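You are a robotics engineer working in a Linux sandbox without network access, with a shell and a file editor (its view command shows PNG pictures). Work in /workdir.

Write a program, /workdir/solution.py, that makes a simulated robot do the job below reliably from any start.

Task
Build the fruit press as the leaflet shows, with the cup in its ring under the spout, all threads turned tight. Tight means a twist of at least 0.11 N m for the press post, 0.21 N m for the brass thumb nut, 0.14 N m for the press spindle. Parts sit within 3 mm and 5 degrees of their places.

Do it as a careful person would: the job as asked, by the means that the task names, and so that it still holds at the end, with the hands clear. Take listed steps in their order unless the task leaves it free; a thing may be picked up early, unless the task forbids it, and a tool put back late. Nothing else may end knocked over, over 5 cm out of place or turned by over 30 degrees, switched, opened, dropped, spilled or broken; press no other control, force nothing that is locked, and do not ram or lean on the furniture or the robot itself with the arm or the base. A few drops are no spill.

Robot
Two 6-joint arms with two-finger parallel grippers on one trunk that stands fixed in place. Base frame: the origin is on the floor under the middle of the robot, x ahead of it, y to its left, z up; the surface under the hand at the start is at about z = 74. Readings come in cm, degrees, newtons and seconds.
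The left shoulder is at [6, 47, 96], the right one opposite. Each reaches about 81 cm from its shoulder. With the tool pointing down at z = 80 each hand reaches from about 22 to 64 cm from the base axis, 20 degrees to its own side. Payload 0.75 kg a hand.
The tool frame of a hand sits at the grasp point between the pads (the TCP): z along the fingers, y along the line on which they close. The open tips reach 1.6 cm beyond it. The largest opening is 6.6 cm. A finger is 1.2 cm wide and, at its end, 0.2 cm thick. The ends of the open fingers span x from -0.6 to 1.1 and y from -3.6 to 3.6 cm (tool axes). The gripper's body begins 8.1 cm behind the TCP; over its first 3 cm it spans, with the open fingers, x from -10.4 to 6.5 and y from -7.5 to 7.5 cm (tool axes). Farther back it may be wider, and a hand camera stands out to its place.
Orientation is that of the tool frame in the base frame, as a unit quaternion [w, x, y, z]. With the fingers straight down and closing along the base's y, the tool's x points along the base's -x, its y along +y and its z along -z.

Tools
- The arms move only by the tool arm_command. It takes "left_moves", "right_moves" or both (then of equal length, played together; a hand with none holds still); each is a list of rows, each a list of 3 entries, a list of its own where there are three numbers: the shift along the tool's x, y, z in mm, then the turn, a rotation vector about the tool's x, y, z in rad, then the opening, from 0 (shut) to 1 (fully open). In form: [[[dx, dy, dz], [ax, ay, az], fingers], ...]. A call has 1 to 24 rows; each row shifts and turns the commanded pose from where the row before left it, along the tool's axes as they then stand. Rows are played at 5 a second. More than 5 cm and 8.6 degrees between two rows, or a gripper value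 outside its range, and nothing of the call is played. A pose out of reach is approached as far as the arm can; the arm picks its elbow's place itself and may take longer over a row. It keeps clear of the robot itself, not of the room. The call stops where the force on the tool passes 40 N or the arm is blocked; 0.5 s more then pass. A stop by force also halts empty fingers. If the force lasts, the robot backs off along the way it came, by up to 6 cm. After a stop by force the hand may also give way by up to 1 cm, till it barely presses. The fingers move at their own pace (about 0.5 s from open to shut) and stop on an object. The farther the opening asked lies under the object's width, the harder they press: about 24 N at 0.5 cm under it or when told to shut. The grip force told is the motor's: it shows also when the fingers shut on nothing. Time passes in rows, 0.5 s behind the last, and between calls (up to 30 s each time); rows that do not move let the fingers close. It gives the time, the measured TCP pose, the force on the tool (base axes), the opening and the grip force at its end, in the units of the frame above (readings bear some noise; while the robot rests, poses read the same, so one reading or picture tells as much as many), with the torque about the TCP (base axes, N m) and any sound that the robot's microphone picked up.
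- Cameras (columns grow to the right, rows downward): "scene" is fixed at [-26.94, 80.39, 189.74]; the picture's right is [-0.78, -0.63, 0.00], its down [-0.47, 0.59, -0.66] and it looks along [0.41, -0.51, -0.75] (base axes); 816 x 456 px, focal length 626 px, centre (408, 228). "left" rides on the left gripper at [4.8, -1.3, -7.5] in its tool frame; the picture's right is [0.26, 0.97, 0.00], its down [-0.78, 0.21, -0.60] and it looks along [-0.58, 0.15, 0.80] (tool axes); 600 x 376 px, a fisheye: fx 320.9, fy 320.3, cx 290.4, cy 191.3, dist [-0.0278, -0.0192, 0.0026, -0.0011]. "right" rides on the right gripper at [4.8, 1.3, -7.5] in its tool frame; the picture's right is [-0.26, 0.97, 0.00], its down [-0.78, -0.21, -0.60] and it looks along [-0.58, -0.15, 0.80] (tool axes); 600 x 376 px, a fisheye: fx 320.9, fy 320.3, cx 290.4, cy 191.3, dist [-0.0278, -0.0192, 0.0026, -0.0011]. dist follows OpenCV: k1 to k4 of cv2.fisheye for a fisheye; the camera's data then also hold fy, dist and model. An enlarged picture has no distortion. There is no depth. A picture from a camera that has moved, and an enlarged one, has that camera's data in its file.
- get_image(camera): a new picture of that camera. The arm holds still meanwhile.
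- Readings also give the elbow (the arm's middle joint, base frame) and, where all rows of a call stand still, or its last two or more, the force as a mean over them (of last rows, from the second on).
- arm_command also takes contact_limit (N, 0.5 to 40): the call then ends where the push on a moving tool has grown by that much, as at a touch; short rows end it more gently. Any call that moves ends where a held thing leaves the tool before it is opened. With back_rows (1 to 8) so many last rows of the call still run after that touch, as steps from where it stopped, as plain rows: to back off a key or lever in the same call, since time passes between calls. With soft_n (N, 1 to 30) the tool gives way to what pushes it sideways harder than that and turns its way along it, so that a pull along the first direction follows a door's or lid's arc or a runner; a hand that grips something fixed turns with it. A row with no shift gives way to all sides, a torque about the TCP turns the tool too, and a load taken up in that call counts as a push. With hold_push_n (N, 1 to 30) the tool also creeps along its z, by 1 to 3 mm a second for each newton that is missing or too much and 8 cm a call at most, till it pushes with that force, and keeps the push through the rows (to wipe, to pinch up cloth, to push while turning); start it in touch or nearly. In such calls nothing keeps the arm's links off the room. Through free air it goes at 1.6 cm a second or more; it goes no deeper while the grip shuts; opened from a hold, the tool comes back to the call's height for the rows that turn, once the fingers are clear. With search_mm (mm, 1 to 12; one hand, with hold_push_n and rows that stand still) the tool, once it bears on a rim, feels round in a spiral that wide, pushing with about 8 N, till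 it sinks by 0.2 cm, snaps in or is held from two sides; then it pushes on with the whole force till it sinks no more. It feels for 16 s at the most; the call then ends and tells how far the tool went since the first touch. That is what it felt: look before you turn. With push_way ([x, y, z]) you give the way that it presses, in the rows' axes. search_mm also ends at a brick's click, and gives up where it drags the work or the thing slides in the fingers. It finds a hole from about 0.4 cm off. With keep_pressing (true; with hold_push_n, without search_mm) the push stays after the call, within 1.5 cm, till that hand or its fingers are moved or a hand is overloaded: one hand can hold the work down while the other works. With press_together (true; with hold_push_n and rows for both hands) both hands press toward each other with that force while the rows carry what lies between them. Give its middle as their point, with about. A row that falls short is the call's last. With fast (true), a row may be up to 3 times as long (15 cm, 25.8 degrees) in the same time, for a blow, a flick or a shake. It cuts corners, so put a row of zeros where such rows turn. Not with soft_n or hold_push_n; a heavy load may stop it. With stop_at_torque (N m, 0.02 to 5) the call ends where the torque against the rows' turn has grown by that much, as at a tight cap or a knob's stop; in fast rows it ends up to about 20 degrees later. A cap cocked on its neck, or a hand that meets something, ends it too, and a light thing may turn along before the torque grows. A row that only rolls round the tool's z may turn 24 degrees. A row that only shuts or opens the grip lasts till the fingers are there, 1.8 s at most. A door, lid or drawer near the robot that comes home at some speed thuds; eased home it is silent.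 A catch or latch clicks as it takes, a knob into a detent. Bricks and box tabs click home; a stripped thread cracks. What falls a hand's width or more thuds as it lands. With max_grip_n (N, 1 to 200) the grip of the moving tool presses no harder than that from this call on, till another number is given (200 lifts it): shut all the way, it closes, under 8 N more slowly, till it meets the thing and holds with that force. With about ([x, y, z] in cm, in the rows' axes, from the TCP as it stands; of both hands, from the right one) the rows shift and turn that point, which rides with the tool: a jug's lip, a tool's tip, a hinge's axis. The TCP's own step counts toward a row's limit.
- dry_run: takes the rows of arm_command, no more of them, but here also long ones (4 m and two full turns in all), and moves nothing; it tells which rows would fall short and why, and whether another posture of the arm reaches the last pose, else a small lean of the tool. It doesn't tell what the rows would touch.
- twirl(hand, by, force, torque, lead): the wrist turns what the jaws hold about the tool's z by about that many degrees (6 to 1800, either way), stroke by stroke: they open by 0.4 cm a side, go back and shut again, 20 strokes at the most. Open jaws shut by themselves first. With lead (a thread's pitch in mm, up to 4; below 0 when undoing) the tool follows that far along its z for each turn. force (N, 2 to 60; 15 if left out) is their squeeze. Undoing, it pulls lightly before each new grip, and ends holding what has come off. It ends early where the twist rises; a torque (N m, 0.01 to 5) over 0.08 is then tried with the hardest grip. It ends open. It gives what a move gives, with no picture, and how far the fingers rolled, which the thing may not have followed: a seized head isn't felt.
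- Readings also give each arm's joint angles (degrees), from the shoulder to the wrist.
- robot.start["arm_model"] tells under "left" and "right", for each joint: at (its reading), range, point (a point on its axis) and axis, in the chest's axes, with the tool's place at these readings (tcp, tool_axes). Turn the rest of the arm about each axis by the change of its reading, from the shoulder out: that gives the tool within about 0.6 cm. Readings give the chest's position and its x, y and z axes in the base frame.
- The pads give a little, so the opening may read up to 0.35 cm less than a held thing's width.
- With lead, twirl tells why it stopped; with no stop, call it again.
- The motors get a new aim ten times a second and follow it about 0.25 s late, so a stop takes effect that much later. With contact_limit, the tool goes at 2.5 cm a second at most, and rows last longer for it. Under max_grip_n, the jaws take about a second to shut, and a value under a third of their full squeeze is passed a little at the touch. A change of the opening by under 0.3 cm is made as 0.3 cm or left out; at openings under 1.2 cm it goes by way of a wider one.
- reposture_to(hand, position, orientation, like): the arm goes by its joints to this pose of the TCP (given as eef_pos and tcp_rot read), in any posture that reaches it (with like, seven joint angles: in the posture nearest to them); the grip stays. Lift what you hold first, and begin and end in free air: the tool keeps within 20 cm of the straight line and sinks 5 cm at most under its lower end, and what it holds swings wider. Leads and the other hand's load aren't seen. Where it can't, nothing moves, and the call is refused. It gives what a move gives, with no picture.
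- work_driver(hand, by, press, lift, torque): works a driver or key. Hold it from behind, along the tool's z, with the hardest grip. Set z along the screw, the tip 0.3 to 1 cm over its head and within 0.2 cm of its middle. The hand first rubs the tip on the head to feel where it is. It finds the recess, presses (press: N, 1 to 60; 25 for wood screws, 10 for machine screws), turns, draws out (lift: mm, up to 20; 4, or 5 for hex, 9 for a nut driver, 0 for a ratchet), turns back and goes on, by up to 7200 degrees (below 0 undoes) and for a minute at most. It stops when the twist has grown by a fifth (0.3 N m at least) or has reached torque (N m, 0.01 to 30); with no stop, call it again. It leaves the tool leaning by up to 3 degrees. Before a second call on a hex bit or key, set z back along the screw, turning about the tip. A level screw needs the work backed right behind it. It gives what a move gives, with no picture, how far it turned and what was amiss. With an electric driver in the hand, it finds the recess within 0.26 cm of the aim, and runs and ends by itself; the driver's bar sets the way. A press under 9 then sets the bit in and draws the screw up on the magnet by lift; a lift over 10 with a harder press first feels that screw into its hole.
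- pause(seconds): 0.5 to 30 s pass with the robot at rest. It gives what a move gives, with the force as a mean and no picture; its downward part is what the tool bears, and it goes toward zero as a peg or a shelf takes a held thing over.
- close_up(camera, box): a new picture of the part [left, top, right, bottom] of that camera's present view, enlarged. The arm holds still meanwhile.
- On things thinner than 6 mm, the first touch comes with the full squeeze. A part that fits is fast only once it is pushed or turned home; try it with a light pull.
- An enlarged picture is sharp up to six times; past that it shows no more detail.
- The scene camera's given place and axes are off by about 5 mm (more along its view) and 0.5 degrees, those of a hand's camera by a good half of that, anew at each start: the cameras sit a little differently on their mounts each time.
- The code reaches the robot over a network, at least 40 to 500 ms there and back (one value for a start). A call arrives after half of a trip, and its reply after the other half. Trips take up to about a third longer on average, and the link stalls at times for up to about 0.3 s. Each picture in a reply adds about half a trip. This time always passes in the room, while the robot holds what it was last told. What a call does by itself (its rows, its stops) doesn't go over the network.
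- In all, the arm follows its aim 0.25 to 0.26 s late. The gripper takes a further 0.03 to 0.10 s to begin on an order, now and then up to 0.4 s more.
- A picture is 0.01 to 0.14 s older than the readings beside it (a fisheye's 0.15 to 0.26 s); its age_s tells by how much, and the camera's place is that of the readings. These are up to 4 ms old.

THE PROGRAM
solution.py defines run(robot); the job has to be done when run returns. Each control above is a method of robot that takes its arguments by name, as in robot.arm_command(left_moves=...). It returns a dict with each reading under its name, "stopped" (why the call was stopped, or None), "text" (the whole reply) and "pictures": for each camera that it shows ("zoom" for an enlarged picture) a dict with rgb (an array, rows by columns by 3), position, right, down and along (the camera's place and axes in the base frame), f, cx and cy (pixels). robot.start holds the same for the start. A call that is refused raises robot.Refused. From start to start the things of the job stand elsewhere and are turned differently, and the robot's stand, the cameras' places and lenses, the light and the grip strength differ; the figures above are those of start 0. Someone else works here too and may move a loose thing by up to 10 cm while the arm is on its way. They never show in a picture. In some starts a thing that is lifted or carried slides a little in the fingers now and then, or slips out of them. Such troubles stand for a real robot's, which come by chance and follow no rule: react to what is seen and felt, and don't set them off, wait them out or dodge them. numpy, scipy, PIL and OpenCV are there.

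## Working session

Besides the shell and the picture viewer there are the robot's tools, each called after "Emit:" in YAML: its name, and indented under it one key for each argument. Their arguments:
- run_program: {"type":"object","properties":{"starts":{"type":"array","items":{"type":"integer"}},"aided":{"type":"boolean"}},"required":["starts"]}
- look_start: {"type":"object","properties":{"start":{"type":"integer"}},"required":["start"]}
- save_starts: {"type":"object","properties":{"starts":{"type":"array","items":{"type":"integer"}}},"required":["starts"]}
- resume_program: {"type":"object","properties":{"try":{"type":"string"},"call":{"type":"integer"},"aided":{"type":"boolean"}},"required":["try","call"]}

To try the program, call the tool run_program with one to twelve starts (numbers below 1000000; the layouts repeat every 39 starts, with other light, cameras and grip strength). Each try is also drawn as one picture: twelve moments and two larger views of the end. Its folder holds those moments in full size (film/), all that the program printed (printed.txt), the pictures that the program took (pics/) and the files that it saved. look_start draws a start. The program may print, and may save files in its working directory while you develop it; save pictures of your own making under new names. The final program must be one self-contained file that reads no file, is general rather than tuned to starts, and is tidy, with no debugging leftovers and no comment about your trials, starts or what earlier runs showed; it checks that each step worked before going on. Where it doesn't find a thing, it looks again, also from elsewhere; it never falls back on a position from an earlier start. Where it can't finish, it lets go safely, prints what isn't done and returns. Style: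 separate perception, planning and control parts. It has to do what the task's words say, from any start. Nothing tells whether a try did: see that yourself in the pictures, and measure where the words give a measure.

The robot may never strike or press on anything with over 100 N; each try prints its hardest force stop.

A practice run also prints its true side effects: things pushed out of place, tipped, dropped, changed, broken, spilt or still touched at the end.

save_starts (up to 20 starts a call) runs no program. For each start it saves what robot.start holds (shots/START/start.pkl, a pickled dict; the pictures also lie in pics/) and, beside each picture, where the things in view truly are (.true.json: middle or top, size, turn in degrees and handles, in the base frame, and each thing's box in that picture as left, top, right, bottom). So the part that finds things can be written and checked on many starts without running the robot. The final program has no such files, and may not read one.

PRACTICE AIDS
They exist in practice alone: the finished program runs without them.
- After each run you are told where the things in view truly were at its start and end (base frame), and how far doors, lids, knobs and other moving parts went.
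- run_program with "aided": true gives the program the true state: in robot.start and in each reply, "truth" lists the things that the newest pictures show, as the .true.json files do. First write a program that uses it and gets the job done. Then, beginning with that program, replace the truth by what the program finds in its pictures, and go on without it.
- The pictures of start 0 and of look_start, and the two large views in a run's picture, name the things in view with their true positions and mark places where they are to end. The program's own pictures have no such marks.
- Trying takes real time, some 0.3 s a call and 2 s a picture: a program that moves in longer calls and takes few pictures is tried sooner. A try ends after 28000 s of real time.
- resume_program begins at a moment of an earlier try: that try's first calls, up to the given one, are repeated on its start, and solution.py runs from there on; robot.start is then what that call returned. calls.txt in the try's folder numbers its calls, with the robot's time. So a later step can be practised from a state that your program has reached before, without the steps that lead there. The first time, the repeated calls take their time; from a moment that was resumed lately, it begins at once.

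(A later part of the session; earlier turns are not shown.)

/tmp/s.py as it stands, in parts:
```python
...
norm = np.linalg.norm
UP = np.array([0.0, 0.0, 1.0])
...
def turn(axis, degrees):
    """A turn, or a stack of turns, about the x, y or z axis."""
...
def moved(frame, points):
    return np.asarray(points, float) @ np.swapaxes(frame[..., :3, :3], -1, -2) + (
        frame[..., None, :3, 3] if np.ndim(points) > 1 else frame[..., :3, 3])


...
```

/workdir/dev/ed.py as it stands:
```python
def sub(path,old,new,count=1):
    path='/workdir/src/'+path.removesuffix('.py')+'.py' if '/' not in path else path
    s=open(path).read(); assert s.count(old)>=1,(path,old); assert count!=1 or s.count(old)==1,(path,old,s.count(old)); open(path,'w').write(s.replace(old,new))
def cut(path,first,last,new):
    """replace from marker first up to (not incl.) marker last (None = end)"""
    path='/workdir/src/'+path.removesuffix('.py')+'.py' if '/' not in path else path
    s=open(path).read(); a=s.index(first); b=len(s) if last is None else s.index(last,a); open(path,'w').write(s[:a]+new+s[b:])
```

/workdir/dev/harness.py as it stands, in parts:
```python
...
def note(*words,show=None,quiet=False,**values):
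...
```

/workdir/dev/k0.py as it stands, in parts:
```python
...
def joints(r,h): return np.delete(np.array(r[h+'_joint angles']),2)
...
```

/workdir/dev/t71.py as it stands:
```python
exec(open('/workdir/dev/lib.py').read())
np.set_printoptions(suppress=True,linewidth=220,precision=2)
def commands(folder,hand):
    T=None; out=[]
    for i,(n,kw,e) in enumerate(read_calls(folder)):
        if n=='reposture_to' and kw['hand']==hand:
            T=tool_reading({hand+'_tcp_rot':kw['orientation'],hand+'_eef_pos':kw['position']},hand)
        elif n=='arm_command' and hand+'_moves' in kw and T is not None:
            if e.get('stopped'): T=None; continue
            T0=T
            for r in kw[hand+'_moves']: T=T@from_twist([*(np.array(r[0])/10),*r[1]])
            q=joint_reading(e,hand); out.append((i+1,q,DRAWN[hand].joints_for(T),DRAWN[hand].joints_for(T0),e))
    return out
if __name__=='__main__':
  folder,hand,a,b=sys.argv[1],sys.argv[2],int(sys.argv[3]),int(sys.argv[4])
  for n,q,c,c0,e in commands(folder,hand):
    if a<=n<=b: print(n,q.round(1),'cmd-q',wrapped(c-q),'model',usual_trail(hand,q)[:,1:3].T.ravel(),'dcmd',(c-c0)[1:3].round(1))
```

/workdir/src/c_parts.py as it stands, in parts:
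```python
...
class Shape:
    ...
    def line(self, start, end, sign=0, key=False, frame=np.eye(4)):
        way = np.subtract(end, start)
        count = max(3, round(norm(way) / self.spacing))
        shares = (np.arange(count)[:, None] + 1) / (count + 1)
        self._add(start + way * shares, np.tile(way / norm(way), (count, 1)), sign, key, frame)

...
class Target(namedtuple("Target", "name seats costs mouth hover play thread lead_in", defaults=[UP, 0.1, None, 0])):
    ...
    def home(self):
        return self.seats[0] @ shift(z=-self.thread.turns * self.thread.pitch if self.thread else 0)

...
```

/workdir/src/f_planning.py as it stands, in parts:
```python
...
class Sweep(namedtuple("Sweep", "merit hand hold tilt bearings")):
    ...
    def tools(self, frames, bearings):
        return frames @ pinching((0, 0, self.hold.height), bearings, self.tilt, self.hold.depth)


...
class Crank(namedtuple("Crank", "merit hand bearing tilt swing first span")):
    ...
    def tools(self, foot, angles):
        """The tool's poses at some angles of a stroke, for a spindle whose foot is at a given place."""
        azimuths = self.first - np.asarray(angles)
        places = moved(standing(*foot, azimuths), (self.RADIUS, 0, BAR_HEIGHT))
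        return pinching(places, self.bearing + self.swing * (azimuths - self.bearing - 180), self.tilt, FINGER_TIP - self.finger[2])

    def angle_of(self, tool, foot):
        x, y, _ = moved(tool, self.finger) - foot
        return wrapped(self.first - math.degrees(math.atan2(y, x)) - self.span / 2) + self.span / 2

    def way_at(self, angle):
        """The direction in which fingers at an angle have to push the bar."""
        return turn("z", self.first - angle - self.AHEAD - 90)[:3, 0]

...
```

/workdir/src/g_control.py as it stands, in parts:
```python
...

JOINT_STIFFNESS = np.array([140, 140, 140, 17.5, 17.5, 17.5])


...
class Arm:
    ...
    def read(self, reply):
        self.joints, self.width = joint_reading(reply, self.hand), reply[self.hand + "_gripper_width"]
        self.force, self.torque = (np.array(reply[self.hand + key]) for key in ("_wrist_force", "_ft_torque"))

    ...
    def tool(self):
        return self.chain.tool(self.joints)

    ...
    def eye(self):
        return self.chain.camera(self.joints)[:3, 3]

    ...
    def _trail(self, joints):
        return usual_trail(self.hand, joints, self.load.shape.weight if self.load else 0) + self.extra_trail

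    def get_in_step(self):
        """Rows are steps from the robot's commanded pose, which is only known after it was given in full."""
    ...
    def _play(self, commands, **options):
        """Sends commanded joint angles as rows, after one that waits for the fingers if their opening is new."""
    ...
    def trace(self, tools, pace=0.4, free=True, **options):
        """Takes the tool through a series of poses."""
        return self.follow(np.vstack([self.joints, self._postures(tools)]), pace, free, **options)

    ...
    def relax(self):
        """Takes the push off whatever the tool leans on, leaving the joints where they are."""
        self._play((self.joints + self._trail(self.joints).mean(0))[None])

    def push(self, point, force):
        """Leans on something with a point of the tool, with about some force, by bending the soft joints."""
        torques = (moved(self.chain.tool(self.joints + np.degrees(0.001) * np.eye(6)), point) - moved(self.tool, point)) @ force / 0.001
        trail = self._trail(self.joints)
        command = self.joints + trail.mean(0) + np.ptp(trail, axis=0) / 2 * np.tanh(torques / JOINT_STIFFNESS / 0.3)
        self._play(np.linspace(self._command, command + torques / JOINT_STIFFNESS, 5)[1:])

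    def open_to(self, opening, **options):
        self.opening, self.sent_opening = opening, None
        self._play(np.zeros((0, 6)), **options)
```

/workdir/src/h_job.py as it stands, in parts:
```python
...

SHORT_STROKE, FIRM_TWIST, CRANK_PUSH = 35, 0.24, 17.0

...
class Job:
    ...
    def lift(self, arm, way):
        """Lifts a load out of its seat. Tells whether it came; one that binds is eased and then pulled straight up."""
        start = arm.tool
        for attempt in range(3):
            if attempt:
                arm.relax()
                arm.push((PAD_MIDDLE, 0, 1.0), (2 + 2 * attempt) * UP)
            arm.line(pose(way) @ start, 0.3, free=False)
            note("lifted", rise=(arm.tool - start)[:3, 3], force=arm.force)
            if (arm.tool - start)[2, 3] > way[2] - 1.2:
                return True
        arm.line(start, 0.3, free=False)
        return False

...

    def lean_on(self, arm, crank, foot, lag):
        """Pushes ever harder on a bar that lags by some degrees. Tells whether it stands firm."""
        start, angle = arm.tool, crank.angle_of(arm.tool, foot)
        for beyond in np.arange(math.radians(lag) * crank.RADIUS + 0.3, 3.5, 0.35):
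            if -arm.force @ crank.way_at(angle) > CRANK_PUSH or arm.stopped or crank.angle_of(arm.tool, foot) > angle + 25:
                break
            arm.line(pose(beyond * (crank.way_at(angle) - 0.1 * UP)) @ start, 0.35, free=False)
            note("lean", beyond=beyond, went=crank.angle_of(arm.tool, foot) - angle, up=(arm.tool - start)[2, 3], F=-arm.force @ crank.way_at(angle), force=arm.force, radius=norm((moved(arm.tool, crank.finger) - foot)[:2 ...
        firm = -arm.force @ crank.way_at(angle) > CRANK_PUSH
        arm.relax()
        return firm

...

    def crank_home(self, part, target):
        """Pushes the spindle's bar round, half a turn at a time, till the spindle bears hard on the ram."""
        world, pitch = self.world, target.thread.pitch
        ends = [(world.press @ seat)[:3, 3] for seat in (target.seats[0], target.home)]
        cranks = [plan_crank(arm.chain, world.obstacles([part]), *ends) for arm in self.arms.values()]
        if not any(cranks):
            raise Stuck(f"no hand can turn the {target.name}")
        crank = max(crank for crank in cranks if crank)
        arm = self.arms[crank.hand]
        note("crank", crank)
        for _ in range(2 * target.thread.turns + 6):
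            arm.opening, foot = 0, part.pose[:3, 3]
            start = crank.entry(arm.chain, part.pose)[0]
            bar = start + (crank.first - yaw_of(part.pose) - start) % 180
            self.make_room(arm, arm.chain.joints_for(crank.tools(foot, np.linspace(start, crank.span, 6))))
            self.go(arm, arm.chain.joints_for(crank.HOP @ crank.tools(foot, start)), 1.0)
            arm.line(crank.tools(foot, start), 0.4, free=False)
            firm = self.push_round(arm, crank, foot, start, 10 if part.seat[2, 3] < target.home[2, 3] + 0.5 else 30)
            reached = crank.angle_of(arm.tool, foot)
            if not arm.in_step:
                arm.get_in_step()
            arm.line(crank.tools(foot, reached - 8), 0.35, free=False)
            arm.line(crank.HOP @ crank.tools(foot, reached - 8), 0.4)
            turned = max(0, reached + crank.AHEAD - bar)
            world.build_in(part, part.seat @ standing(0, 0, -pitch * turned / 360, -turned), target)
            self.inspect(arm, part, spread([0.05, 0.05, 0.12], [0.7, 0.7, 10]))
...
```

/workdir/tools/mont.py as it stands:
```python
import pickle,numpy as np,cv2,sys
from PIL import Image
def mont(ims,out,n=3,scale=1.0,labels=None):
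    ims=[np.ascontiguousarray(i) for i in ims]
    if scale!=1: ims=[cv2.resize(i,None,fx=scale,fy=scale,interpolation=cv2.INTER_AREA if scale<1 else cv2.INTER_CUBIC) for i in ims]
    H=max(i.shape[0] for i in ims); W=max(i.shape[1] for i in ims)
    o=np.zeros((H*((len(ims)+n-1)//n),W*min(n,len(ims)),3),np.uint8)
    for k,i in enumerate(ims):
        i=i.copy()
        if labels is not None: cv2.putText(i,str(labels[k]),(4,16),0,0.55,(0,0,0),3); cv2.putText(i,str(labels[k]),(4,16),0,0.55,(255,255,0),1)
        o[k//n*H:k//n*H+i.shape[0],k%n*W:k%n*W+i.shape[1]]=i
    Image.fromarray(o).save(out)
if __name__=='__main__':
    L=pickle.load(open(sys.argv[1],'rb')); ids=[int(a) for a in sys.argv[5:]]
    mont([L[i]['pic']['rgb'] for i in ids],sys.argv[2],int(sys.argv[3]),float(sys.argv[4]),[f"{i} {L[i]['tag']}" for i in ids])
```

```bash
cd /workdir; cat dev/t73.py; cat dev/t74.py; grep -n "crank\|lean\|push \|placed spindle\|led in" runs/038_start73/notes.txt | cut -c1-200 | sed -n 1,120p
```

```text
exec(open('/workdir/dev/t71.py').read().split("if __name__")[0])
def torques(hand,q,e):
    T=DRAWN[hand].tool(q); J=DRAWN[hand].jacobian(q)*57.296
    return J[:3].T@(T[:3,:3].T@e[hand+'_wrist_force'])+J[3:].T@(T[:3,:3].T@e[hand+'_ft_torque'])*100
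for spec in sys.argv[1:]:
    f,hand,a,b=spec.split(':')
    print(spec)
    for n,q,c,c0,e in commands('runs/'+f,hand):
        if int(a)<=n<=int(b):
            d=wrapped(c-q)-usual_trail(hand,q).mean(0)
            print(n,'defl',d.round(1),'tau',(-torques(hand,q,e)).round(0),'F',e[hand+'_wrist_force'],'M',e[hand+'_ft_torque'])
    print('q',q.round(0))
exec(open('/workdir/dev/t73.py').read().split("for spec in")[0])
import re
D=[];T=[];S=[]
for k,f in enumerate(sorted(glob.glob('runs/038_start*'))):
    notes=open(f+'/notes.txt').read()
    ns={int(x) for x in re.findall(r'\[(\d+)\] (?:lean|push) ',notes)}
    m=re.search(r"hand='(\w+)', bearing",notes)
    if not m: continue
    for n,q,c,c0,e in commands(f,m[1]):
        if n in ns and not np.isnan(c).any(): D.append(wrapped(c-q)-usual_trail(m[1],q).mean(0)); T.append(-torques(m[1],q,e)); S.append(k)
D,T,S=map(np.array,(D,T,S)); pickle.dump((D,T,S),open('/tmp/dt.pkl','wb'))
img=np.full((800,1500,3),255,np.uint8); rng=np.random.default_rng(1); cols=rng.integers(0,220,(20,3)).tolist()
for j in range(6):
    x0,y0=250+500*(j%3),200+400*(j//3)
    cv2.line(img,(x0-240,y0),(x0+240,y0),(0,0,0)); cv2.line(img,(x0,y0-190),(x0,y0+190),(0,0,0)); cv2.putText(img,'j%d (50px/deg, 0.28px/Ncm)'%j,(x0-240,y0-170),0,.5,(0,0,0))
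    for d,t,s in zip(D[:,j],T[:,j],S): cv2.circle(img,(int(x0+50*d),int(y0-.28*t)),1,cols[s],-1)
cv2.imwrite('/tmp/m.png',img)
16:[71] search stave rack supports=[0.65] at=[42.77 43.56 73.97] yaw=87.69 lean=0.17
17:[71] search post rack supports=[0.63] at=[ 33.19 -16.82  73.92] yaw=88.77 lean=0.19
18:[71] search hoop supports=[0.67] at=[ 51.37 -10.66  73.93] yaw=173.26 lean=0.22
19:[71] search ram supports=[0.72] at=[28.52 40.   73.72] yaw=0.00 lean=0.27
20:[71] search yoke supports=[0.82] at=[ 24.7  -15.48  73.93] yaw=95.06 lean=0.14
21:[71] search cup supports=[0.54] at=[40.23 62.82 73.99] yaw=0.00 lean=0.10
22:[71] search leaflet supports=[0.91] at=[ 67.14 -15.53  73.8 ] yaw=-8.32 lean=0.39
23:[71] search spindle supports=[0.08 0.48] at=[ 44.48 -28.56  75.68] yaw=18.61 lean=85.35
518:[785] search spindle supports=[0.53 0.06 0.46] at=[ 45.16 -28.88  75.74] yaw=17.57 lean=85.52
537:[808] led in at=[-0.08 -0.11  0.07 -0.82 -0.29 -9.71] force=[-1.  -2.5 -2.2] torque=[ 0.14 -0.04  0.11]
543:[815] placed spindle off=[-0.09  0.04 -0.05 -0.11 -0.41  0.46] at=[ 0.05 -0.09 19.21] yaw=140.95
544:[815] crank Crank(merit=np.float64(-10.5), hand='left', bearing=-42.5032766466746, tilt=0, swing=0, first=212.4967233533254, span=215) 
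545:[821] push angle=28 lag=1.95 up=-0.16 F=2.42
546:[822] push angle=55 lag=4.58 up=-0.04 F=-0.08
547:[823] push angle=82 lag=7.83 up=-0.03 F=2.24
548:[824] push angle=115 lag=4.18 up=-0.08 F=6.30
549:[825] push angle=148 lag=1.97 up=-0.07 F=6.16
550:[826] push angle=179 lag=0.88 up=-0.09 F=3.82
551:[827] push angle=209 lag=0.73 up=-0.10 F=1.98
552:[828] push angle=213 lag=1.39 up=-0.07 F=0.99
558:[833] placed spindle off=[ 0.01  0.02  0.04 -0.22 -0.21  2.8 ] at=[ 0.06 -0.08 18.97] yaw=-25.57
559:[838] push angle=28 lag=1.82 up=-0.08 F=1.52
560:[839] push angle=56 lag=3.50 up=-0.01 F=-0.41
561:[840] push angle=83 lag=6.62 up=0.01 F=3.24
562:[841] push angle=116 lag=3.99 up=-0.03 F=6.35
563:[842] push angle=148 lag=1.60 up=-0.06 F=5.55
564:[843] push angle=178 lag=1.89 up=-0.05 F=4.82
565:[844] push angle=208 lag=1.65 up=-0.08 F=2.11
566:[845] push angle=213 lag=1.52 up=-0.07 F=0.98
572:[850] placed spindle off=[-0.   -0.01  0.01  0.08 -0.08  2.04] at=[ 0.07 -0.06 18.67] yaw=153.80
573:[855] push angle=29 lag=0.68 up=-0.11 F=2.27
574:[856] push angle=56 lag=3.42 up=-0.03 F=-1.39
575:[857] push angle=85 lag=4.31 up=0.01 F=2.65
576:[858] push angle=115 lag=4.74 up=-0.04 F=5.22
577:[859] push angle=148 lag=1.43 up=-0.05 F=5.65
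578:[860] push angle=178 lag=1.21 up=-0.04 F=4.52
579:[861] push angle=208 lag=1.76 up=-0.10 F=2.01
580:[862] push angle=212 lag=2.75 up=-0.09 F=1.92
586:[867] placed spindle off=[ 0.01 -0.    0.02  0.15 -0.13  3.3 ] at=[ 0.08 -0.07 18.39] yaw=-23.70
587:[872] push angle=30 lag=-0.52 up=-0.09 F=1.25
588:[873] push angle=58 lag=1.70 up=-0.01 F=0.20
589:[874] push angle=84 lag=5.69 up=0.03 F=4.49
590:[875] push angle=116 lag=3.82 up=0.00 F=4.68
591:[876] push angle=147 lag=2.14 up=-0.07 F=5.57
592:[877] push angle=178 lag=1.97 up=-0.02 F=4.53
593:[878] push angle=208 lag=1.72 up=-0.01 F=2.55
594:[879] push angle=212 lag=2.87 up=-0.03 F=1.49
600:[884] placed spindle off=[ 0.   -0.01  0.    0.07  0.01  4.16] at=[ 0.08 -0.06 18.08] yaw=157.28
601:[889] push angle=28 lag=1.73 up=-0.08 F=2.11
602:[890] push angle=56 lag=3.64 up=-0.03 F=-0.68
603:[891] push angle=84 lag=5.20 up=0.01 F=3.63
604:[892] push angle=117 lag=2.21 up=-0.03 F=3.81
605:[893] push angle=147 lag=2.26 up=-0.04 F=5.36
606:[894] push angle=177 lag=2.18 up=0.00 F=4.09
607:[895] push angle=207 lag=2.05 up=-0.01 F=2.16
608:[896] push angle=211 lag=3.32 up=-0.03 F=1.85
614:[901] placed spindle off=[-0.   -0.    0.01  0.02  0.01  5.02] at=[ 0.07 -0.06 17.78] yaw=-21.41
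615:[906] push angle=29 lag=0.74 up=-0.08 F=1.87
616:[907] push angle=57 lag=2.54 up=-0.02 F=-0.08
617:[908] push angle=82 lag=7.08 up=0.04 F=3.44
618:[909] push angle=115 lag=4.43 up=-0.02 F=5.76
619:[910] push angle=148 lag=1.86 up=-0.02 F=6.02
620:[911] push angle=180 lag=-0.31 up=-0.02 F=4.90
621:[912] push angle=208 lag=1.08 up=-0.02 F=0.90
622:[913] push angle=212 lag=2.39 up=-0.01 F=1.26
628:[918] placed spindle off=[ 0.   -0.01  0.    0.05 -0.06  4.08] at=[ 0.08 -0.05 17.47] yaw=156.72
629:[923] push angle=28 lag=1.68 up=-0.05 F=1.91
630:[924] push angle=55 lag=4.41 up=0.01 F=0.39
631:[925] push angle=84 lag=5.80 up=0.03 F=2.99
632:[926] push angle=114 lag=5.68 up=0.01 F=5.60
633:[927] push angle=148 lag=1.89 up=-0.03 F=5.64
634:[928] push angle=179 lag=0.44 up=-0.02 F=4.22
635:[929] push angle=208 lag=1.41 up=-0.01 F=1.58
636:[930] push angle=211 lag=3.39 up=-0.02 F=1.77
642:[935] placed spindle off=[-0.01  0.    0.01  0.08 -0.2   3.71] at=[ 0.07 -0.05 17.18] yaw=-22.65
643:[940] push angle=10 lag=-0.63 up=-0.05 F=3.98
644:[941] push angle=19 lag=0.53 up=-0.04 F=2.98
645:[942] push angle=29 lag=0.56 up=-0.11 F=2.15
646:[943] push angle=37 lag=2.32 up=-0.00 F=0.60
647:[944] push angle=47 lag=2.52 up=-0.03 F=0.70
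648:[945] push angle=56 lag=3.63 up=-0.04 F=-0.67
649:[946] push angle=62 lag=7.53 up=0.01 F=-0.53
650:[947] push angle=76 lag=3.60 up=0.01 F=-1.86
651:[948] push angle=85 lag=4.29 up=0.04 F=2.19
652:[949] push angle=95 lag=4.15 up=0.02 F=4.06
653:[950] push angle=107 lag=2.68 up=-0.06 F=5.18
654:[951] push angle=116 lag=3.78 up=-0.03 F=4.77
655:[952] push angle=128 lag=1.48 up=-0.02 F=5.13
656:[953] push angle=137 lag=2.67 up=-0.01 F=5.27
657:[954] push angle=147 lag=2.78 up=-0.03 F=6.28
658:[955] push angle=158 lag=1.69 up=0.04 F=4.73
659:[956] push angle=169 lag=0.76 up=0.03 F=3.76
660:[957] push angle=178 lag=1.36 up=-0.00 F=5.52
661:[958] push angle=187 lag=2.62 up=-0.00 F=3.67
662:[959] push angle=195 lag=4.13 up=0.03 F=4.62
663:[960] push angle=201 lag=8.29 up=0.05 F=5.94
664:[961] push angle=206 lag=8.01 up=0.06 F=3.97
670:[966] placed spindle off=[ 0.    0.03  0.02 -0.12  0.2   6.81] at=[ 0.06 -0.07 16.9 ] yaw=165.09
671:[971] push angle=9 lag=0.82 up=0.04 F=3.88
672:[972] push angle=20 lag=-0.26 up=0.03 F=3.15
673:[973] push angle=24 lag=5.99 up=-0.00 F=5.69
674:[974] push angle=29 lag=10.87 up=0.05 F=4.79
675:[975] push angle=34 lag=15.44 up=0.10 F=5.75
676:[976] push angle=39 lag=20.86 up=0.15 F=6.55
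677:[977] lean beyond=1.50 went=1.03 up=-0.00 F=6.35 force=[  4.9 -11.1   1.3] radius=3.71
678:[978] lean beyond=1.85 went=1.58 up=0.02 F=6.90 force=[  3.2 -10.6   0.9] radius=3.70
679:[979] lean beyond=2.20 went=2.90 up=0.03 F=6.82 force=[-1.  -7.6  4. ] radius=3.69
680:[980] lean beyond=2.55 went=4.33 up=0.02 F=7.51 force=[-2.5 -7.4  6.7] radius=3.64
681:[981] lean beyond=2.90 went=4.48 up=0.01 F=8.33 force=[-1.2 -9.3  9.8] radius=3.65
682:[982] lean beyond=3.25 went=4.61 up=0.01 F=11.22 force=[  2.7 -15.5   1.8] radius=3.69
688:[988] placed spindle off=[ 0.01 -0.03  0.06  0.06  0.01  8.43] at=[ 0.06 -0.04 16.92] yaw=150.39
689:[991] push angle=8 lag=1.70 up=-0.01 F=3.89
690:[992] push angle=18 lag=1.29 up=0.01 F=3.06
691:[993] push angle=28 lag=1.48 up=-0.05 F=2.49
692:[994] push angle=38 lag=1.31 up=0.05 F=0.84
693:[995] push angle=42 lag=7.65 up=0.03 F=2.57
694:[996] push angle=42 lag=17.59 up=0.06 F=4.99
695:[997] lean beyond=1.31 went=-0.09 up=0.00 F=5.81 force=[ 2.1 -9.   1.4] radius=3.56
696:[998] lean beyond=1.66 went=-0.09 up=0.02 F=6.30 force=[ 1.3 -9.   0.8] radius=3.56
697:[999] lean beyond=2.01 went=-0.10 up=0.02 F=6.95 force=[-3.1 -6.4  3.8] radius=3.57
```

```bash
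cd /workdir; export OMP_NUM_THREADS=1 OPENBLAS_NUM_THREADS=1; cat dev/t71.py | head -30; python dev/t74.py; python dev/t73.py 038_start73:left:971:1010 | cut -c1-190
```

```text
exec(open('/workdir/dev/lib.py').read())
np.set_printoptions(suppress=True,linewidth=220,precision=2)
def commands(folder,hand):
    T=None; out=[]
    for i,(n,kw,e) in enumerate(read_calls(folder)):
        if n=='reposture_to' and kw['hand']==hand:
            T=tool_reading({hand+'_tcp_rot':kw['orientation'],hand+'_eef_pos':kw['position']},hand)
        elif n=='arm_command' and hand+'_moves' in kw and T is not None:
            if e.get('stopped'): T=None; continue
            T0=T
            for r in kw[hand+'_moves']: T=T@from_twist([*(np.array(r[0])/10),*r[1]])
            q=joint_reading(e,hand); out.append((i+1,q,DRAWN[hand].joints_for(T),DRAWN[hand].joints_for(T0),e))
    return out
if __name__=='__main__':
  folder,hand,a,b=sys.argv[1],sys.argv[2],int(sys.argv[3]),int(sys.argv[4])
  for n,q,c,c0,e in commands(folder,hand):
    if a<=n<=b: print(n,q.round(1),'cmd-q',wrapped(c-q),'model',usual_trail(hand,q)[:,1:3].T.ravel(),'dcmd',(c-c0)[1:3].round(1))
038_start73:left:971:1010
971 defl [ 0.  -0.9  0.7 -0.2 -0.4  0.2] tau [-15.  36. 155.  -7. 103.   5.] F [3.8, -4.2, 1.4] M [0.07, 0.05, -0.05]
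972 defl [ 0.  -0.8  0.6 -0.5 -0.5  0.3] tau [-15.  40. 166. -12. 105.   3.] F [4.0, -4.4, 1.6] M [0.06, 0.1, -0.03]
973 defl [-0.3 -1.   0.8 -0.6 -0.   0.4] tau [-97.  32. 234. -42. 168.   2.] F [4.7, -7.7, 1.5] M [0.07, 0.0, -0.02]
974 defl [-0.7 -1.   0.9 -0.6 -0.1  0.4] tau [-79.  40. 251. -36. 174.   3.] F [5.3, -7.7, 1.8] M [0.08, 0.03, -0.04]
975 defl [-1.1 -0.8  0.7 -0.7  0.1  0.3] tau [-135.  -27.  258.  -62.  212.    1.] F [5.8, -10.0, 0.5] M [0.09, 0.04, -0.02]
976 defl [-1.5 -0.7  0.6 -0.9  0.2  0.3] tau [-213.   27.  277. -103.  196.   -1.] F [4.1, -10.8, 1.7] M [0.07, 0.07, 0.0]
977 defl [-1.9 -0.7  0.6 -0.8  0.2  0.1] tau [-199.    7.  285.  -91.  213.    1.] F [4.9, -11.1, 1.3] M [0.1, 0.04, -0.02]
978 defl [-1.8 -0.5  0.5 -1.   0.5  0.2] tau [-236.    3.  245. -112.  188.    1.] F [3.2, -10.6, 0.9] M [0.02, 0.0, -0.01]
979 defl [-2.2  0.8  0.5 -1.3  0.4  0.3] tau [-270.  162.  221. -133.   88.   -2.] F [-1.0, -7.6, 4.0] M [-0.03, 0.01, 0.02]
980 defl [-2.5  0.7  0.7 -1.3  0.3  0. ] tau [-309.  287.  272. -150.   62.   -3.] F [-2.5, -7.4, 6.7] M [0.0, -0.02, 0.03]
981 defl [-3.   0.6  0.9 -1.3  0.2 -0. ] tau [-327.  399.  398. -160.   88.   -6.] F [-1.2, -9.3, 9.8] M [0.16, 0.07, 0.05]
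982 defl [-3.3 -0.6  0.8 -1.6  0.4  0.2] tau [-404.   20.  327. -198.  234.   -4.] F [2.7, -15.5, 1.8] M [0.07, 0.12, 0.03]
983 defl [ 0.1  0.1 -0.1 -0.3  0.   0.1] tau [-21. -43. -53.  -9. -24.   2.] F [-0.9, 0.3, -0.9] M [0.02, 0.07, -0.02]
984 defl [ 0.3  0.6 -0.3 -0.5 -0.1  0.6] tau [  30.  -20. -112.   11.  -77.    0.] F [-2.4, 3.3, -0.8] M [-0.05, 0.02, 0.0]
985 defl [ 0.2 -0.6 -0.7 -0.4  0.3  0.3] tau [ 15. -53. -19.   4.  20.   2.] F [0.6, -0.1, -1.3] M [-0.09, -0.04, -0.01]
989 defl [ 0.2  1.  -1.  -0.1  0.4  0.3] tau [  -6.  -31. -142.    6.  -99.    2.] F [-4.0, 4.0, -1.8] M [-0.06, -0.12, -0.02]
990 defl [-0.1  0.7  0.6 -0.1 -0.3  0.2] tau [18. 64. 53. 10.  4.  2.] F [0.8, -0.2, 1.6] M [0.08, 0.04, -0.02]
991 defl [-0.1 -0.9  0.6 -0.1 -0.2 -0.1] tau [ 14.  78. 193.  -2. 110.  -1.] F [4.5, -4.2, 2.4] M [0.06, 0.1, 0.01]
992 defl [-0.1 -0.8  0.6 -0.1 -0.3 -0.1] tau [  9.  29. 167.   1. 115.  -1.] F [4.5, -4.3, 1.3] M [0.07, 0.05, 0.01]
993 defl [-0.1 -0.8  0.4 -0.1 -0.1  0. ] tau [-16. -27. 133.  -8. 115.   3.] F [4.2, -4.6, 0.1] M [0.07, 0.06, -0.03]
994 defl [-0.1 -0.7  0.4 -0.1 -0.3 -0.1] tau [  3. -10. 121.  -2.  96.   1.] F [3.8, -3.6, 0.4] M [0.05, 0.07, -0.01]
995 defl [-0.6 -0.8  0.5 -0.2 -0.2 -0. ] tau [-82.  21. 174. -40. 120.  -0.] F [3.4, -5.9, 1.2] M [0.07, 0.06, 0.0]
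996 defl [-1.2 -0.8  0.7 -0.8  0.1  0.1] tau [-180.   48.  228.  -88.  152.   -3.] F [2.8, -8.5, 1.8] M [0.03, 0.02, 0.03]
997 defl [-1.7 -0.8  0.7 -0.9 -0.2 -0.3] tau [-217.   30.  213. -105.  148.   -4.] F [2.1, -9.0, 1.4] M [0.03, 0.03, 0.04]
998 defl [-2.2 -0.5  0.5 -0.8  0.2  0. ] tau [-236.    7.  184. -110.  139.   -9.] F [1.3, -9.0, 0.8] M [0.06, -0.02, 0.09]
999 defl [-2.7  0.7  0.6 -0.8  0.2 -0.2] tau [-295.  171.  170. -131.   50.   -5.] F [-3.1, -6.4, 3.8] M [0.0, -0.13, 0.05]
1000 defl [-2.6  0.7  0.7 -1.2  0.2 -0.3] tau [-281.  412.  386. -135.   73.   -5.] F [-1.0, -8.0, 10.0] M [0.18, 0.04, 0.04]
1001 defl [-3.   0.7  0.9 -1.5  0.2 -0.3] tau [-374.  332.  338. -176.   82.  -10.] F [-2.4, -9.7, 8.1] M [0.15, 0.0, 0.09]
1002 defl [-3.5 -0.5  0.7 -1.6  0.4 -0. ] tau [-375.   45.  321. -180.  220.   -5.] F [2.5, -14.4, 2.2] M [0.08, 0.06, 0.04]
1003 defl [-3.8  0.8  0.8 -1.8  0.3 -0.1] tau [-463.  356.  368. -214.  104.   -8.] F [-3.5, -11.4, 8.3] M [0.06, -0.13, 0.08]
1004 defl [ 0.1  0.1 -0.2 -0.3 -0.   0.1] tau [ -8. -22.  10.  -8.  16.  -2.] F [0.6, -0.9, -0.3] M [0.01, 0.06, 0.02]
1005 defl [ 0.3  0.5 -0.1 -0.5 -0.1  0.3] tau [  -3.  -32. -124.   -2.  -74.    2.] F [-3.1, 3.0, -1.3] M [-0.11, -0.05, -0.01]
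1006 defl [ 0.3 -0.7 -0.7 -0.4  0.3  0.1] tau [ 23. -75. -42.  13.  15.  -1.] F [0.4, 0.3, -1.9] M [-0.07, -0.09, 0.01]
1009 defl [ 0.1  1.3 -1.3 -0.3  0.5  0.5] tau [   9.  -26. -139.    4. -102.    4.] F [-3.7, 4.2, -1.6] M [-0.09, -0.03, -0.03]
1010 defl [-0.2  0.9  0.3  0.1  0.   0.3] tau [ 4. 61. 72.  3. 19.  0.] F [1.2, -1.1, 1.7] M [0.11, 0.06, -0.01]
q [ 13. -24.  91.   1. 103.  -1.]
```

View /tmp/m.png

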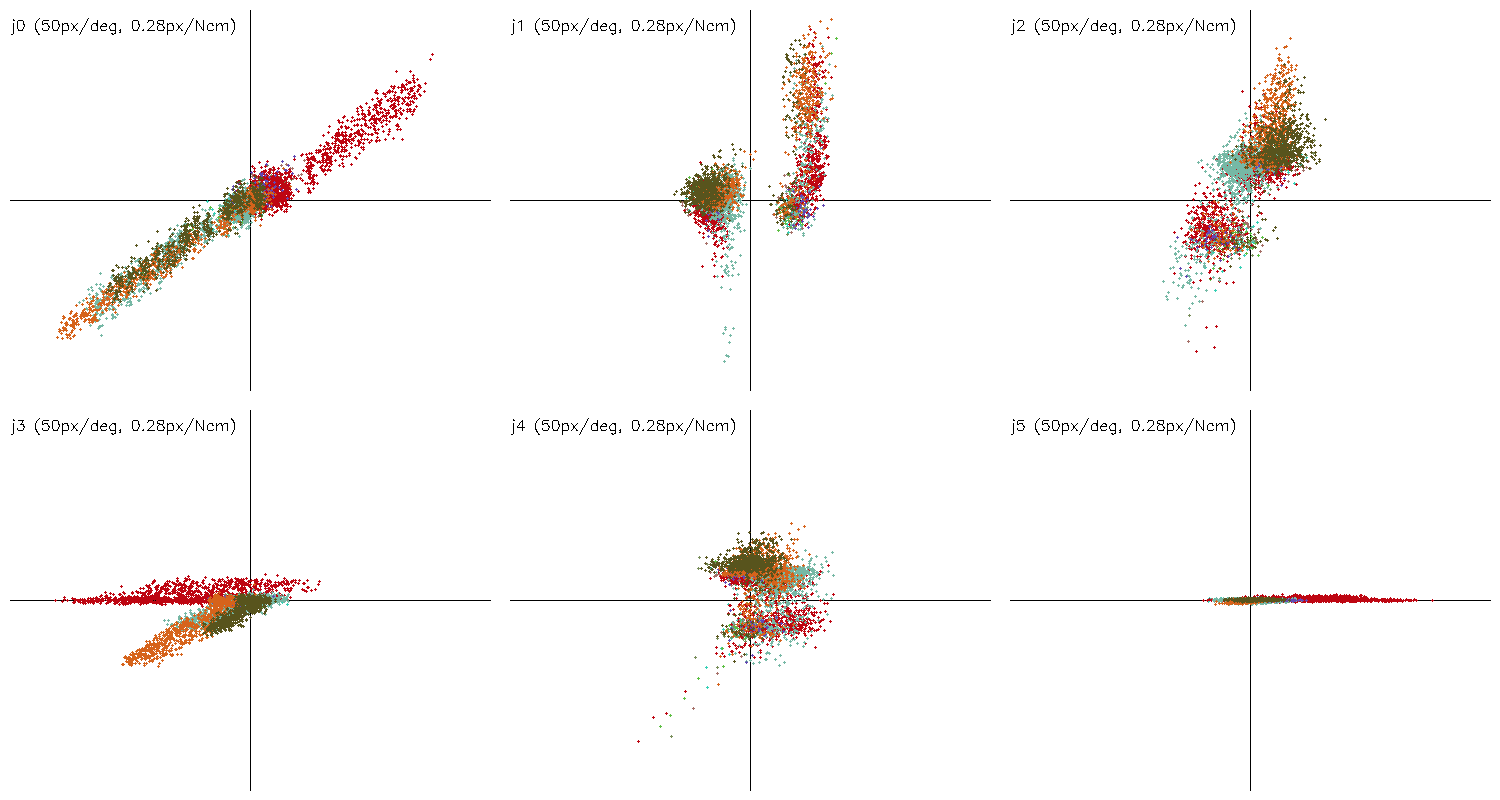

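```bash
cd /workdir; for s in 77 61 63 55 58 53 44 67; do echo == $s; grep "\] crank" runs/038_start$s/notes.txt | head -1 | cut -c1-200; grep -B4 -A9 -m1 "\] lean" runs/038_start$s/notes.txt | grep "push\|lean\|placed" | cut -c1-130; done
```

```text
== 77
[921] crank Crank(merit=np.float64(-38.5), hand='left', bearing=-32.32027993611934, tilt=25, swing=0, first=252.67972006388067, span=215) 
[1062] push angle=34 lag=5.33 up=0.41 F=8.42
[1063] push angle=41 lag=8.19 up=0.54 F=8.09
[1064] push angle=46 lag=13.87 up=0.65 F=8.25
[1065] push angle=51 lag=18.36 up=0.77 F=8.08
[1066] lean beyond=1.36 went=6.56 up=0.26 F=5.68 force=[ 4.7 -6.3  2.3] radius=4.18
[1067] lean beyond=1.71 went=9.49 up=0.36 F=5.67 force=[ 4.  -6.2 -0.1] radius=4.24
[1068] lean beyond=2.06 went=10.90 up=0.39 F=6.37 force=[ 4.8 -7.   2.3] radius=4.29
[1069] lean beyond=2.41 went=11.82 up=0.40 F=7.77 force=[ 3.9 -8.3  0.7] radius=4.35
[1070] lean beyond=2.76 went=13.15 up=0.40 F=6.92 force=[ 4.3 -7.5  1.3] radius=4.39
[1071] lean beyond=3.11 went=15.97 up=0.27 F=7.03 force=[ 1.  -7.2  2.3] radius=4.61
[1072] lean beyond=3.46 went=16.81 up=0.18 F=4.55 force=[-1.5 -4.4  4.3] radius=4.67
== 61
[999] crank Crank(merit=np.float64(-64.9), hand='right', bearing=40.22430809762157, tilt=45, swing=0.12, first=325.2243080976216, span=235) 
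[1062] push angle=28 lag=1.23 up=0.21 F=4.89
[1063] push angle=58 lag=1.98 up=0.21 F=2.52
[1064] push angle=82 lag=7.03 up=0.16 F=0.18
[1065] push angle=103 lag=16.50 up=0.13 F=4.36
[1066] lean beyond=1.25 went=0.62 up=-0.35 F=7.40 force=[-6.9 -9.3  0.3] radius=2.83
[1067] lean beyond=1.60 went=2.60 up=-0.59 F=7.33 force=[-7.2 -9.3 -1.1] radius=2.60
[1068] lean beyond=1.95 went=3.33 up=-0.60 F=12.32 force=[-14.8 -16.3  -0.6] radius=2.56
[1069] lean beyond=2.30 went=3.12 up=-0.61 F=15.70 force=[-19.  -20.8   0.4] radius=2.53
[1070] lean beyond=2.65 went=3.69 up=-0.61 F=16.60 force=[-19.3 -21.8   3.1] radius=2.50
[1071] lean beyond=3.00 went=3.99 up=-0.62 F=19.62 force=[-25.  -26.3   4.1] radius=2.48
== 63
[1277] crank Crank(merit=np.float64(-49.400000000000006), hand='left', bearing=-36.462724795451635, tilt=35, swing=0.12, first=233.53727520454837, span=215) 
[1416] push angle=34 lag=5.32 up=0.40 F=5.72
[1417] push angle=38 lag=11.28 up=0.48 F=6.10
[1418] push angle=44 lag=15.11 up=0.59 F=4.01
[1419] push angle=48 lag=21.65 up=0.53 F=5.35
[1420] lean beyond=1.55 went=4.13 up=0.14 F=4.22 force=[ 4.1 -6.3  0.8] radius=4.22
[1421] lean beyond=1.90 went=6.60 up=0.14 F=3.19 force=[ 0.1 -3.5  0.1] radius=4.33
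[1422] lean beyond=2.25 went=6.40 up=0.08 F=3.37 force=[-3.7 -2.1  7.1] radius=4.26
[1423] lean beyond=2.60 went=8.77 up=0.12 F=6.34 force=[ 2.9 -8.1 -0.6] radius=4.36
[1424] lean beyond=2.95 went=9.98 up=-0.07 F=4.19 force=[-2.  -3.7  5. ] radius=4.46
[1425] lean beyond=3.30 went=9.87 up=-0.08 F=3.31 force=[-8.3 -0.1  7.1] radius=4.42
== 55
[941] crank Crank(merit=np.float64(-37.0), hand='left', bearing=-39.80435450879543, tilt=25, swing=0, first=230.19564549120457, span=215) 
[1065] push angle=76 lag=3.60 up=0.10 F=-1.07
[1066] push angle=84 lag=5.13 up=0.16 F=-1.41
[1067] push angle=88 lag=11.31 up=0.14 F=1.49
[1068] push angle=92 lag=17.22 up=0.15 F=5.78
[1069] lean beyond=1.29 went=1.80 up=0.10 F=7.07 force=[-9.5  5.7  2.2] radius=2.82
[1070] lean beyond=1.64 went=2.25 up=0.13 F=9.05 force=[-12.1   7.1   3. ] radius=2.66
[1071] lean beyond=1.99 went=2.41 up=0.13 F=11.26 force=[-15.    8.7   4.1] radius=2.56
[1072] lean beyond=2.34 went=4.47 up=0.15 F=14.89 force=[-19.7  11.1   5.8] radius=2.50
[1073] lean beyond=2.69 went=6.98 up=0.11 F=16.94 force=[-22.3  12.3   8. ] radius=2.46
[1074] lean beyond=3.04 went=10.69 up=0.09 F=18.76 force=[-25.   14.5   8.4] radius=2.39
== 58
[948] crank Crank(merit=np.float64(-43.5), hand='right', bearing=43.02417039004541, tilt=30, swing=0, first=328.0241703900454, span=215) 
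== 53
[1012] crank Crank(merit=np.float64(-79.30723952548465), hand='left', bearing=-40.199900193210155, tilt=45, swing=0.12, first=254.80009980678983, span=235) 
== 44
[1022] crank Crank(merit=np.float64(-64.9), hand='right', bearing=46.30028192447881, tilt=45, swing=0.12, first=331.3002819244788, span=235) 
[1095] push angle=27 lag=2.01 up=0.03 F=5.80
[1096] push angle=55 lag=4.52 up=0.16 F=4.10
[1097] push angle=84 lag=5.03 up=0.09 F=0.56
[1098] push angle=103 lag=16.17 up=0.04 F=3.94
[1099] lean beyond=1.23 went=10.94 up=-0.17 F=3.91 force=[-4.1 -5.6  0. ] radius=2.83
[1100] lean beyond=1.58 went=21.94 up=-0.17 F=3.08 force=[-4.9 -5.  -0.5] radius=2.73
[1101] lean beyond=1.93 went=28.59 up=-0.19 F=2.57 force=[-3.9 -4.1 -0.5] radius=2.59
[1106] placed spindle off=[  0.02  -0.    -0.02   0.13  -0.26 -11.9 ] at=[ 0.04  0.05 17.81] yaw=-22.01
[1109] push angle=73 lag=1.52 up=0.07 F=1.64
== 67
[955] crank Crank(merit=np.float64(-64.9), hand='right', bearing=46.04125762505168, tilt=45, swing=0.12, first=331.0412576250517, span=235) 
```

```bash
cd /workdir; cp -r src dev/old/src_ctx11; cat > /tmp/p.py <<'E'
exec(open('/workdir/dev/ed.py').read())
sub('g_control','''JOINT_STIFFNESS = np.array([140, 140, 140, 17.5, 17.5, 17.5])
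''','''# The torque (N cm) that bends each joint by a degree: under a light load, and in a hard push.
JOINT_STIFFNESS = np.array([140, 140, 140, 17.5, 17.5, 17.5])
PUSH_STIFFNESS = np.array([120, 400, 400, 110, 200, 17.5])
''')
cut('g_control','    def push(self','    def open_to','''    def push(self, point, force, posture):
        """From a posture, leans on something with a point of the tool, with about some force, by bending the soft joints."""
        places = moved(self.chain.tool(posture + np.degrees(0.001) * np.eye(7, 6, -1)), point)
        torques, trail = (places[1:] - places[0]) @ force / 0.001, self._trail(posture)
        command = posture + trail.mean(0) + np.ptp(trail, axis=0) / 2 * np.tanh(torques / JOINT_STIFFNESS / 0.3)
        self._play(np.linspace(self._command, command + torques / PUSH_STIFFNESS, 5)[1:])

''')
sub('h_job','(2 + 2 * attempt) * UP)','(2 + 3 * attempt) * UP, arm.joints)')
cut('h_job','    def lean_on(','    def crank_home','''    def lean_on(self, arm, crank, foot):
        """Pushes ever harder, square to a bar that has stopped. Tells whether it stands firm.

        The reading of a push holds the joints' friction as far as the push runs along the arm."""
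        angle = crank.angle_of(arm.tool, foot)
        for ahead in (-14, 5):
            arm.line(crank.tools(foot, angle + ahead), 0.35, free=False)
        posture, angle = arm.joints, crank.angle_of(arm.tool, foot)
        way, touch = crank.way_at(angle), moved(arm.tool, crank.finger)
        along = abs(way @ turn("z", crank.bearing)[:3, 0])
        for force in np.arange(3, 12 + 8 * along, 2):
            arm.push(crank.finger, force * (way - 0.35 * UP), posture)
            slide = moved(arm.tool, crank.finger) - touch
            firm = norm(slide[:2]) < 0.9 and slide[2] < 0.7
            note("lean", force=force, F=-arm.force @ way, need=CRANK_PUSH + ARM_FRICTION * along, went=slide @ way, slide=slide, read=arm.force, radius=norm((moved(arm.tool, crank.finger) - foot)[:2]))
            if not firm or arm.stopped or -arm.force @ way > CRANK_PUSH + ARM_FRICTION * along:
                break
        arm.relax()
        return firm

    def push_round(self, arm, crank, foot, start, closing):
        """Makes one stroke of a crank, in small steps if the spindle is closing on the ram. Tells whether it stood firm."""
        step = 10 if closing else 30
        for angle in np.arange(start, crank.span, step):
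            goal = min(angle + step, crank.span)
            arm.trace(crank.tools(foot, np.linspace(angle, goal, 4)[1:]), 0.35, free=False)
            reached = crank.angle_of(arm.tool, foot)
            note("push", angle=int(reached), lag=goal - reached, up=(arm.tool - crank.tools(foot, goal))[2, 3], F=-arm.force @ crank.way_at(reached), radius=norm((moved(arm.tool, crank.finger) - foot)[:2]))
            if arm.stopped:
                arm.get_in_step()
            elif goal - reached < (13 if closing else 24) and -arm.force @ crank.way_at(reached) < CRANK_PUSH + ARM_FRICTION:
                continue
            return self.lean_on(arm, crank, foot)
        return False

''')
sub('h_job','start, 10 if part.seat[2, 3] < target.home[2, 3] + 0.5 else 30)','start, part.seat[2, 3] < target.home[2, 3] + 0.5)')
sub('h_job','SHORT_STROKE, FIRM_TWIST, CRANK_PUSH = 35, 0.24, 17.0','SHORT_STROKE, FIRM_TWIST, CRANK_PUSH, ARM_FRICTION = 35, 0.24, 8.0, 10.0')
E
python /tmp/p.py; for s in 77 61 63 55 58 53 44 67 73; do echo == $s $(grep -c "\] push" runs/038_start$s/notes.txt); grep "\] push\|placed spindle" runs/038_start$s/notes.txt | awk '/placed/{n++; if(n>9) exit} /push/{split($4,a,"="); if(a[2]>m[n]) m[n]=a[2]} END{for(i=1;i<=9;i++) printf "%s ",m[i]; print ""}'; grep "placed spindle" runs/038_start$s/notes.txt | head -12 | sed 's/.*at=\[//; s/\]//' | awk '{printf "%s/%s ", $3,$4} END{print ""}'; done
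```

```text
== 77 454
12.59 6.48 9.26 5.27 8.07 9.07 5.35 8.76 18.36 
19.26/yaw=-44.58 19.05/yaw=-167.85 18.75/yaw=12.48 18.46/yaw=-169.34 18.14/yaw=12.60 17.83/yaw=-166.56 17.53/yaw=12.96 17.23/yaw=-167.17 16.93/yaw=14.87 16.93/yaw=4.20 16.89/yaw=0.33 16.91/yaw=0.45 
== 61 933
10.46 11.14 9.08 14.04 16.50 6.63 11.79 12.78 12.59 
19.26/yaw=19.86 19.04/yaw=-115.99 18.76/yaw=63.89 18.46/yaw=-115.11 18.15/yaw=63.63 18.08/yaw=2.83 17.86/yaw=-116.75 17.57/yaw=65.26 17.25/yaw=-114.59 16.97/yaw=65.04 16.91/yaw=42.93 16.92/yaw=40.24 
== 63 716
7.43 8.91 10.90 5.01 8.13 8.48 10.62 9.47 21.65 
19.26/yaw=130.66 19.04/yaw=-6.58 18.74/yaw=173.01 18.47/yaw=-6.68 18.19/yaw=174.57 17.91/yaw=-5.87 17.59/yaw=175.58 17.31/yaw=-5.15 16.99/yaw=175.64 16.97/yaw=162.80 16.96/yaw=160.28 16.95/yaw=160.82 
== 55 103
1.27 7.34 8.08 7.36 7.36 6.24 6.67 8.94 17.22 
19.26/yaw=51.78 19.17/yaw=-10.22 18.87/yaw=172.11 18.58/yaw=-7.42 18.32/yaw=172.66 18./yaw=-8.19 17.7/yaw=173.24 17.41/yaw=-8.22 17.09/yaw=172.79 16.94/yaw=95.96 
== 58 111
9.09 11.04 4.41 9.54 6.98 9.82 10.24 15.18  
19.25/yaw=61.65 18.96/yaw=-89.43 18.67/yaw=90.73 18.38/yaw=-89.02 18.08/yaw=92.80 17.78/yaw=-89.08 17.48/yaw=91.02 17.18/yaw=-89.27 16.9/yaw=104.55 
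== 53 118
12.44 11.20 9.20 11.81 11.79 10.27 10.38 13.56 6.81 
19.27/yaw=-26.75 19.01/yaw=171.66 18.71/yaw=-7.24 18.4/yaw=172.01 18.1/yaw=-7.17 17.81/yaw=172.16 17.51/yaw=-7.76 17.2/yaw=172.10 16.94/yaw=15.62 16.94/yaw=15.52 
== 44 128
3.49 11.53 14.90 13.41 10.92 16.17 3.84 12.93 13.16 
19.27/yaw=155.29 19.14/yaw=70.39 18.9/yaw=-110.03 18.58/yaw=69.76 18.29/yaw=-109.65 17.96/yaw=70.22 17.81/yaw=-22.01 17.64/yaw=-109.10 17.32/yaw=69.68 17.12/yaw=-108.44 16.94/yaw=-176.94 
== 67 120
3.37 6.74 8.08 9.33 9.54 12.30 7.50 8.80 14.90 
19.28/yaw=127.60 19.19/yaw=71.96 18.9/yaw=-109.21 18.59/yaw=71.83 18.3/yaw=-108.34 18./yaw=71.67 17.7/yaw=-107.97 17.39/yaw=70.11 17.09/yaw=-107.83 16.9/yaw=136.05 
== 73 491
7.83 6.62 4.74 5.69 5.20 7.08 5.80 8.29 20.86 
19.21/yaw=140.95 18.97/yaw=-25.57 18.67/yaw=153.80 18.39/yaw=-23.70 18.08/yaw=157.28 17.78/yaw=-21.41 17.47/yaw=156.72 17.18/yaw=-22.65 16.9/yaw=165.09 16.92/yaw=150.39 16.97/yaw=150.44 16.96/yaw=150.42 
```

```bash
cd /workdir; export OMP_NUM_THREADS=1 OPENBLAS_NUM_THREADS=1; cat runs/038_start69/printed.txt | cut -c1-600; grep -i "spindle" runs/038_start69/notes.txt | cut -c1-200 | head -20; ls runs/038_start69/state | tail -8; ls runs/038_start69/show | grep -i spindle | head; cat dev/sh.py
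```

```text
survey 150; s54 61; s18 35; s-18 32; s-54 40; s-90 39; s-126 36; s-162 33; s162 29; s126 31; s90 39; hoop 55; ram 46; leftpost 243; rightpost 285; yoke 89; leftnut 280; rightnut 282; 
 FAIL spindle 824 Again: no hand can grip the spindle.

 FAIL spindle 829 Again: no hand can grip the spindle.

 FAIL spindle 834 Again: no hand can grip the spindle.

 FAIL spindle 839 Again: no hand can grip the spindle.

 FAIL spindle 844 Again: no hand can grip the spindle.

 FAIL spindle 850 Not done, since no hand can grip the spindle: spindle, cup.

calls 855 cpu 96
[74] search spindle supports=[0.06 0.59] at=[67.93  7.12 74.01] yaw=-165.47 lean=83.91
[824] measure spindle left support=0.50 seen=209 err=[ 0.31  0.73 -0.47  2.87  0.44  1.53]
[824] measure spindle left support=0.50 seen=209 err=[ 0.31  0.73 -0.47  2.87  0.44  1.53]
[824] measure spindle left support=0.55 seen=208 err=[-0.01  0.01 -0.    0.07  0.34 -0.37]
[824] measure spindle left support=0.55 seen=208 err=[-0.01  0.01 -0.    0.07  0.34 -0.37]
[824] trouble no hand can grip the spindle 
[829] measure spindle left support=0.52 seen=218 err=[-0.07 -0.33  0.09 -2.45  0.3  -1.63]
[829] measure spindle left support=0.52 seen=218 err=[-0.07 -0.33  0.09 -2.45  0.3  -1.63]
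[829] measure spindle left support=0.53 seen=218 err=[ 0.04  0.13  0.01  0.69 -0.21  0.34]
[829] measure spindle left support=0.53 seen=218 err=[ 0.04  0.13  0.01  0.69 -0.21  0.34]
[829] trouble no hand can grip the spindle 
[834] measure spindle left support=0.54 seen=211 err=[ 0.02  0.27 -0.04  2.15 -0.35  1.6 ]
[834] measure spindle left support=0.54 seen=211 err=[ 0.02  0.27 -0.04  2.15 -0.35  1.6 ]
[834] measure spindle left support=0.54 seen=211 err=[ 0.    0.   -0.    0.02 -0.    0.  ]
[834] measure spindle left support=0.54 seen=211 err=[ 0.    0.   -0.    0.02 -0.    0.  ]
[834] trouble no hand can grip the spindle 
[839] measure spindle left support=0.50 seen=218 err=[-0.   -0.03  0.05 -1.13  0.14 -0.39]
[839] measure spindle left support=0.50 seen=218 err=[-0.   -0.03  0.05 -1.13  0.14 -0.39]
[839] measure spindle left support=0.50 seen=218 err=[-0.03 -0.13  0.03 -1.18  0.25 -0.55]
[839] measure spindle left support=0.50 seen=218 err=[-0.03 -0.13  0.03 -1.18  0.25 -0.55]
819_rightnut.pkl
824_stuckspindle.pkl
829_stuckspindle.pkl
834_stuckspindle.pkl
839_stuckspindle.pkl
844_stuckspindle.pkl
850_stuckspindle.pkl
94_s54.pkl
0824_measure_spindle_left.jpg
0829_measure_spindle_left.jpg
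0834_measure_spindle_left.jpg
0839_measure_spindle_left.jpg
0844_measure_spindle_left.jpg
0850_measure_spindle_left.jpg
import sys,glob,cv2
sys.path.insert(0,'/workdir/tools')
from mont import mont
run=sorted(glob.glob(f'/workdir/runs/{int(sys.argv[1].split(":")[0]):03d}_start'+(sys.argv[1].split(':')[1] if ':' in sys.argv[1] else '*')))[0]
n=int(sys.argv[2]); s=float(sys.argv[3]); fs=[]
for p in sys.argv[4:]:
    a,_,b=p.partition('_'); fs+=sorted(glob.glob(f'{run}/show/{int(a):04d}_{b}*' if a.isdigit() else f'{run}/show/*{p}*'))
mont([cv2.imread(f)[...,::-1] for f in fs],'/tmp/m.png',n,s,[f.split('/')[-1][:-4] for f in fs]); print(len(fs))
```

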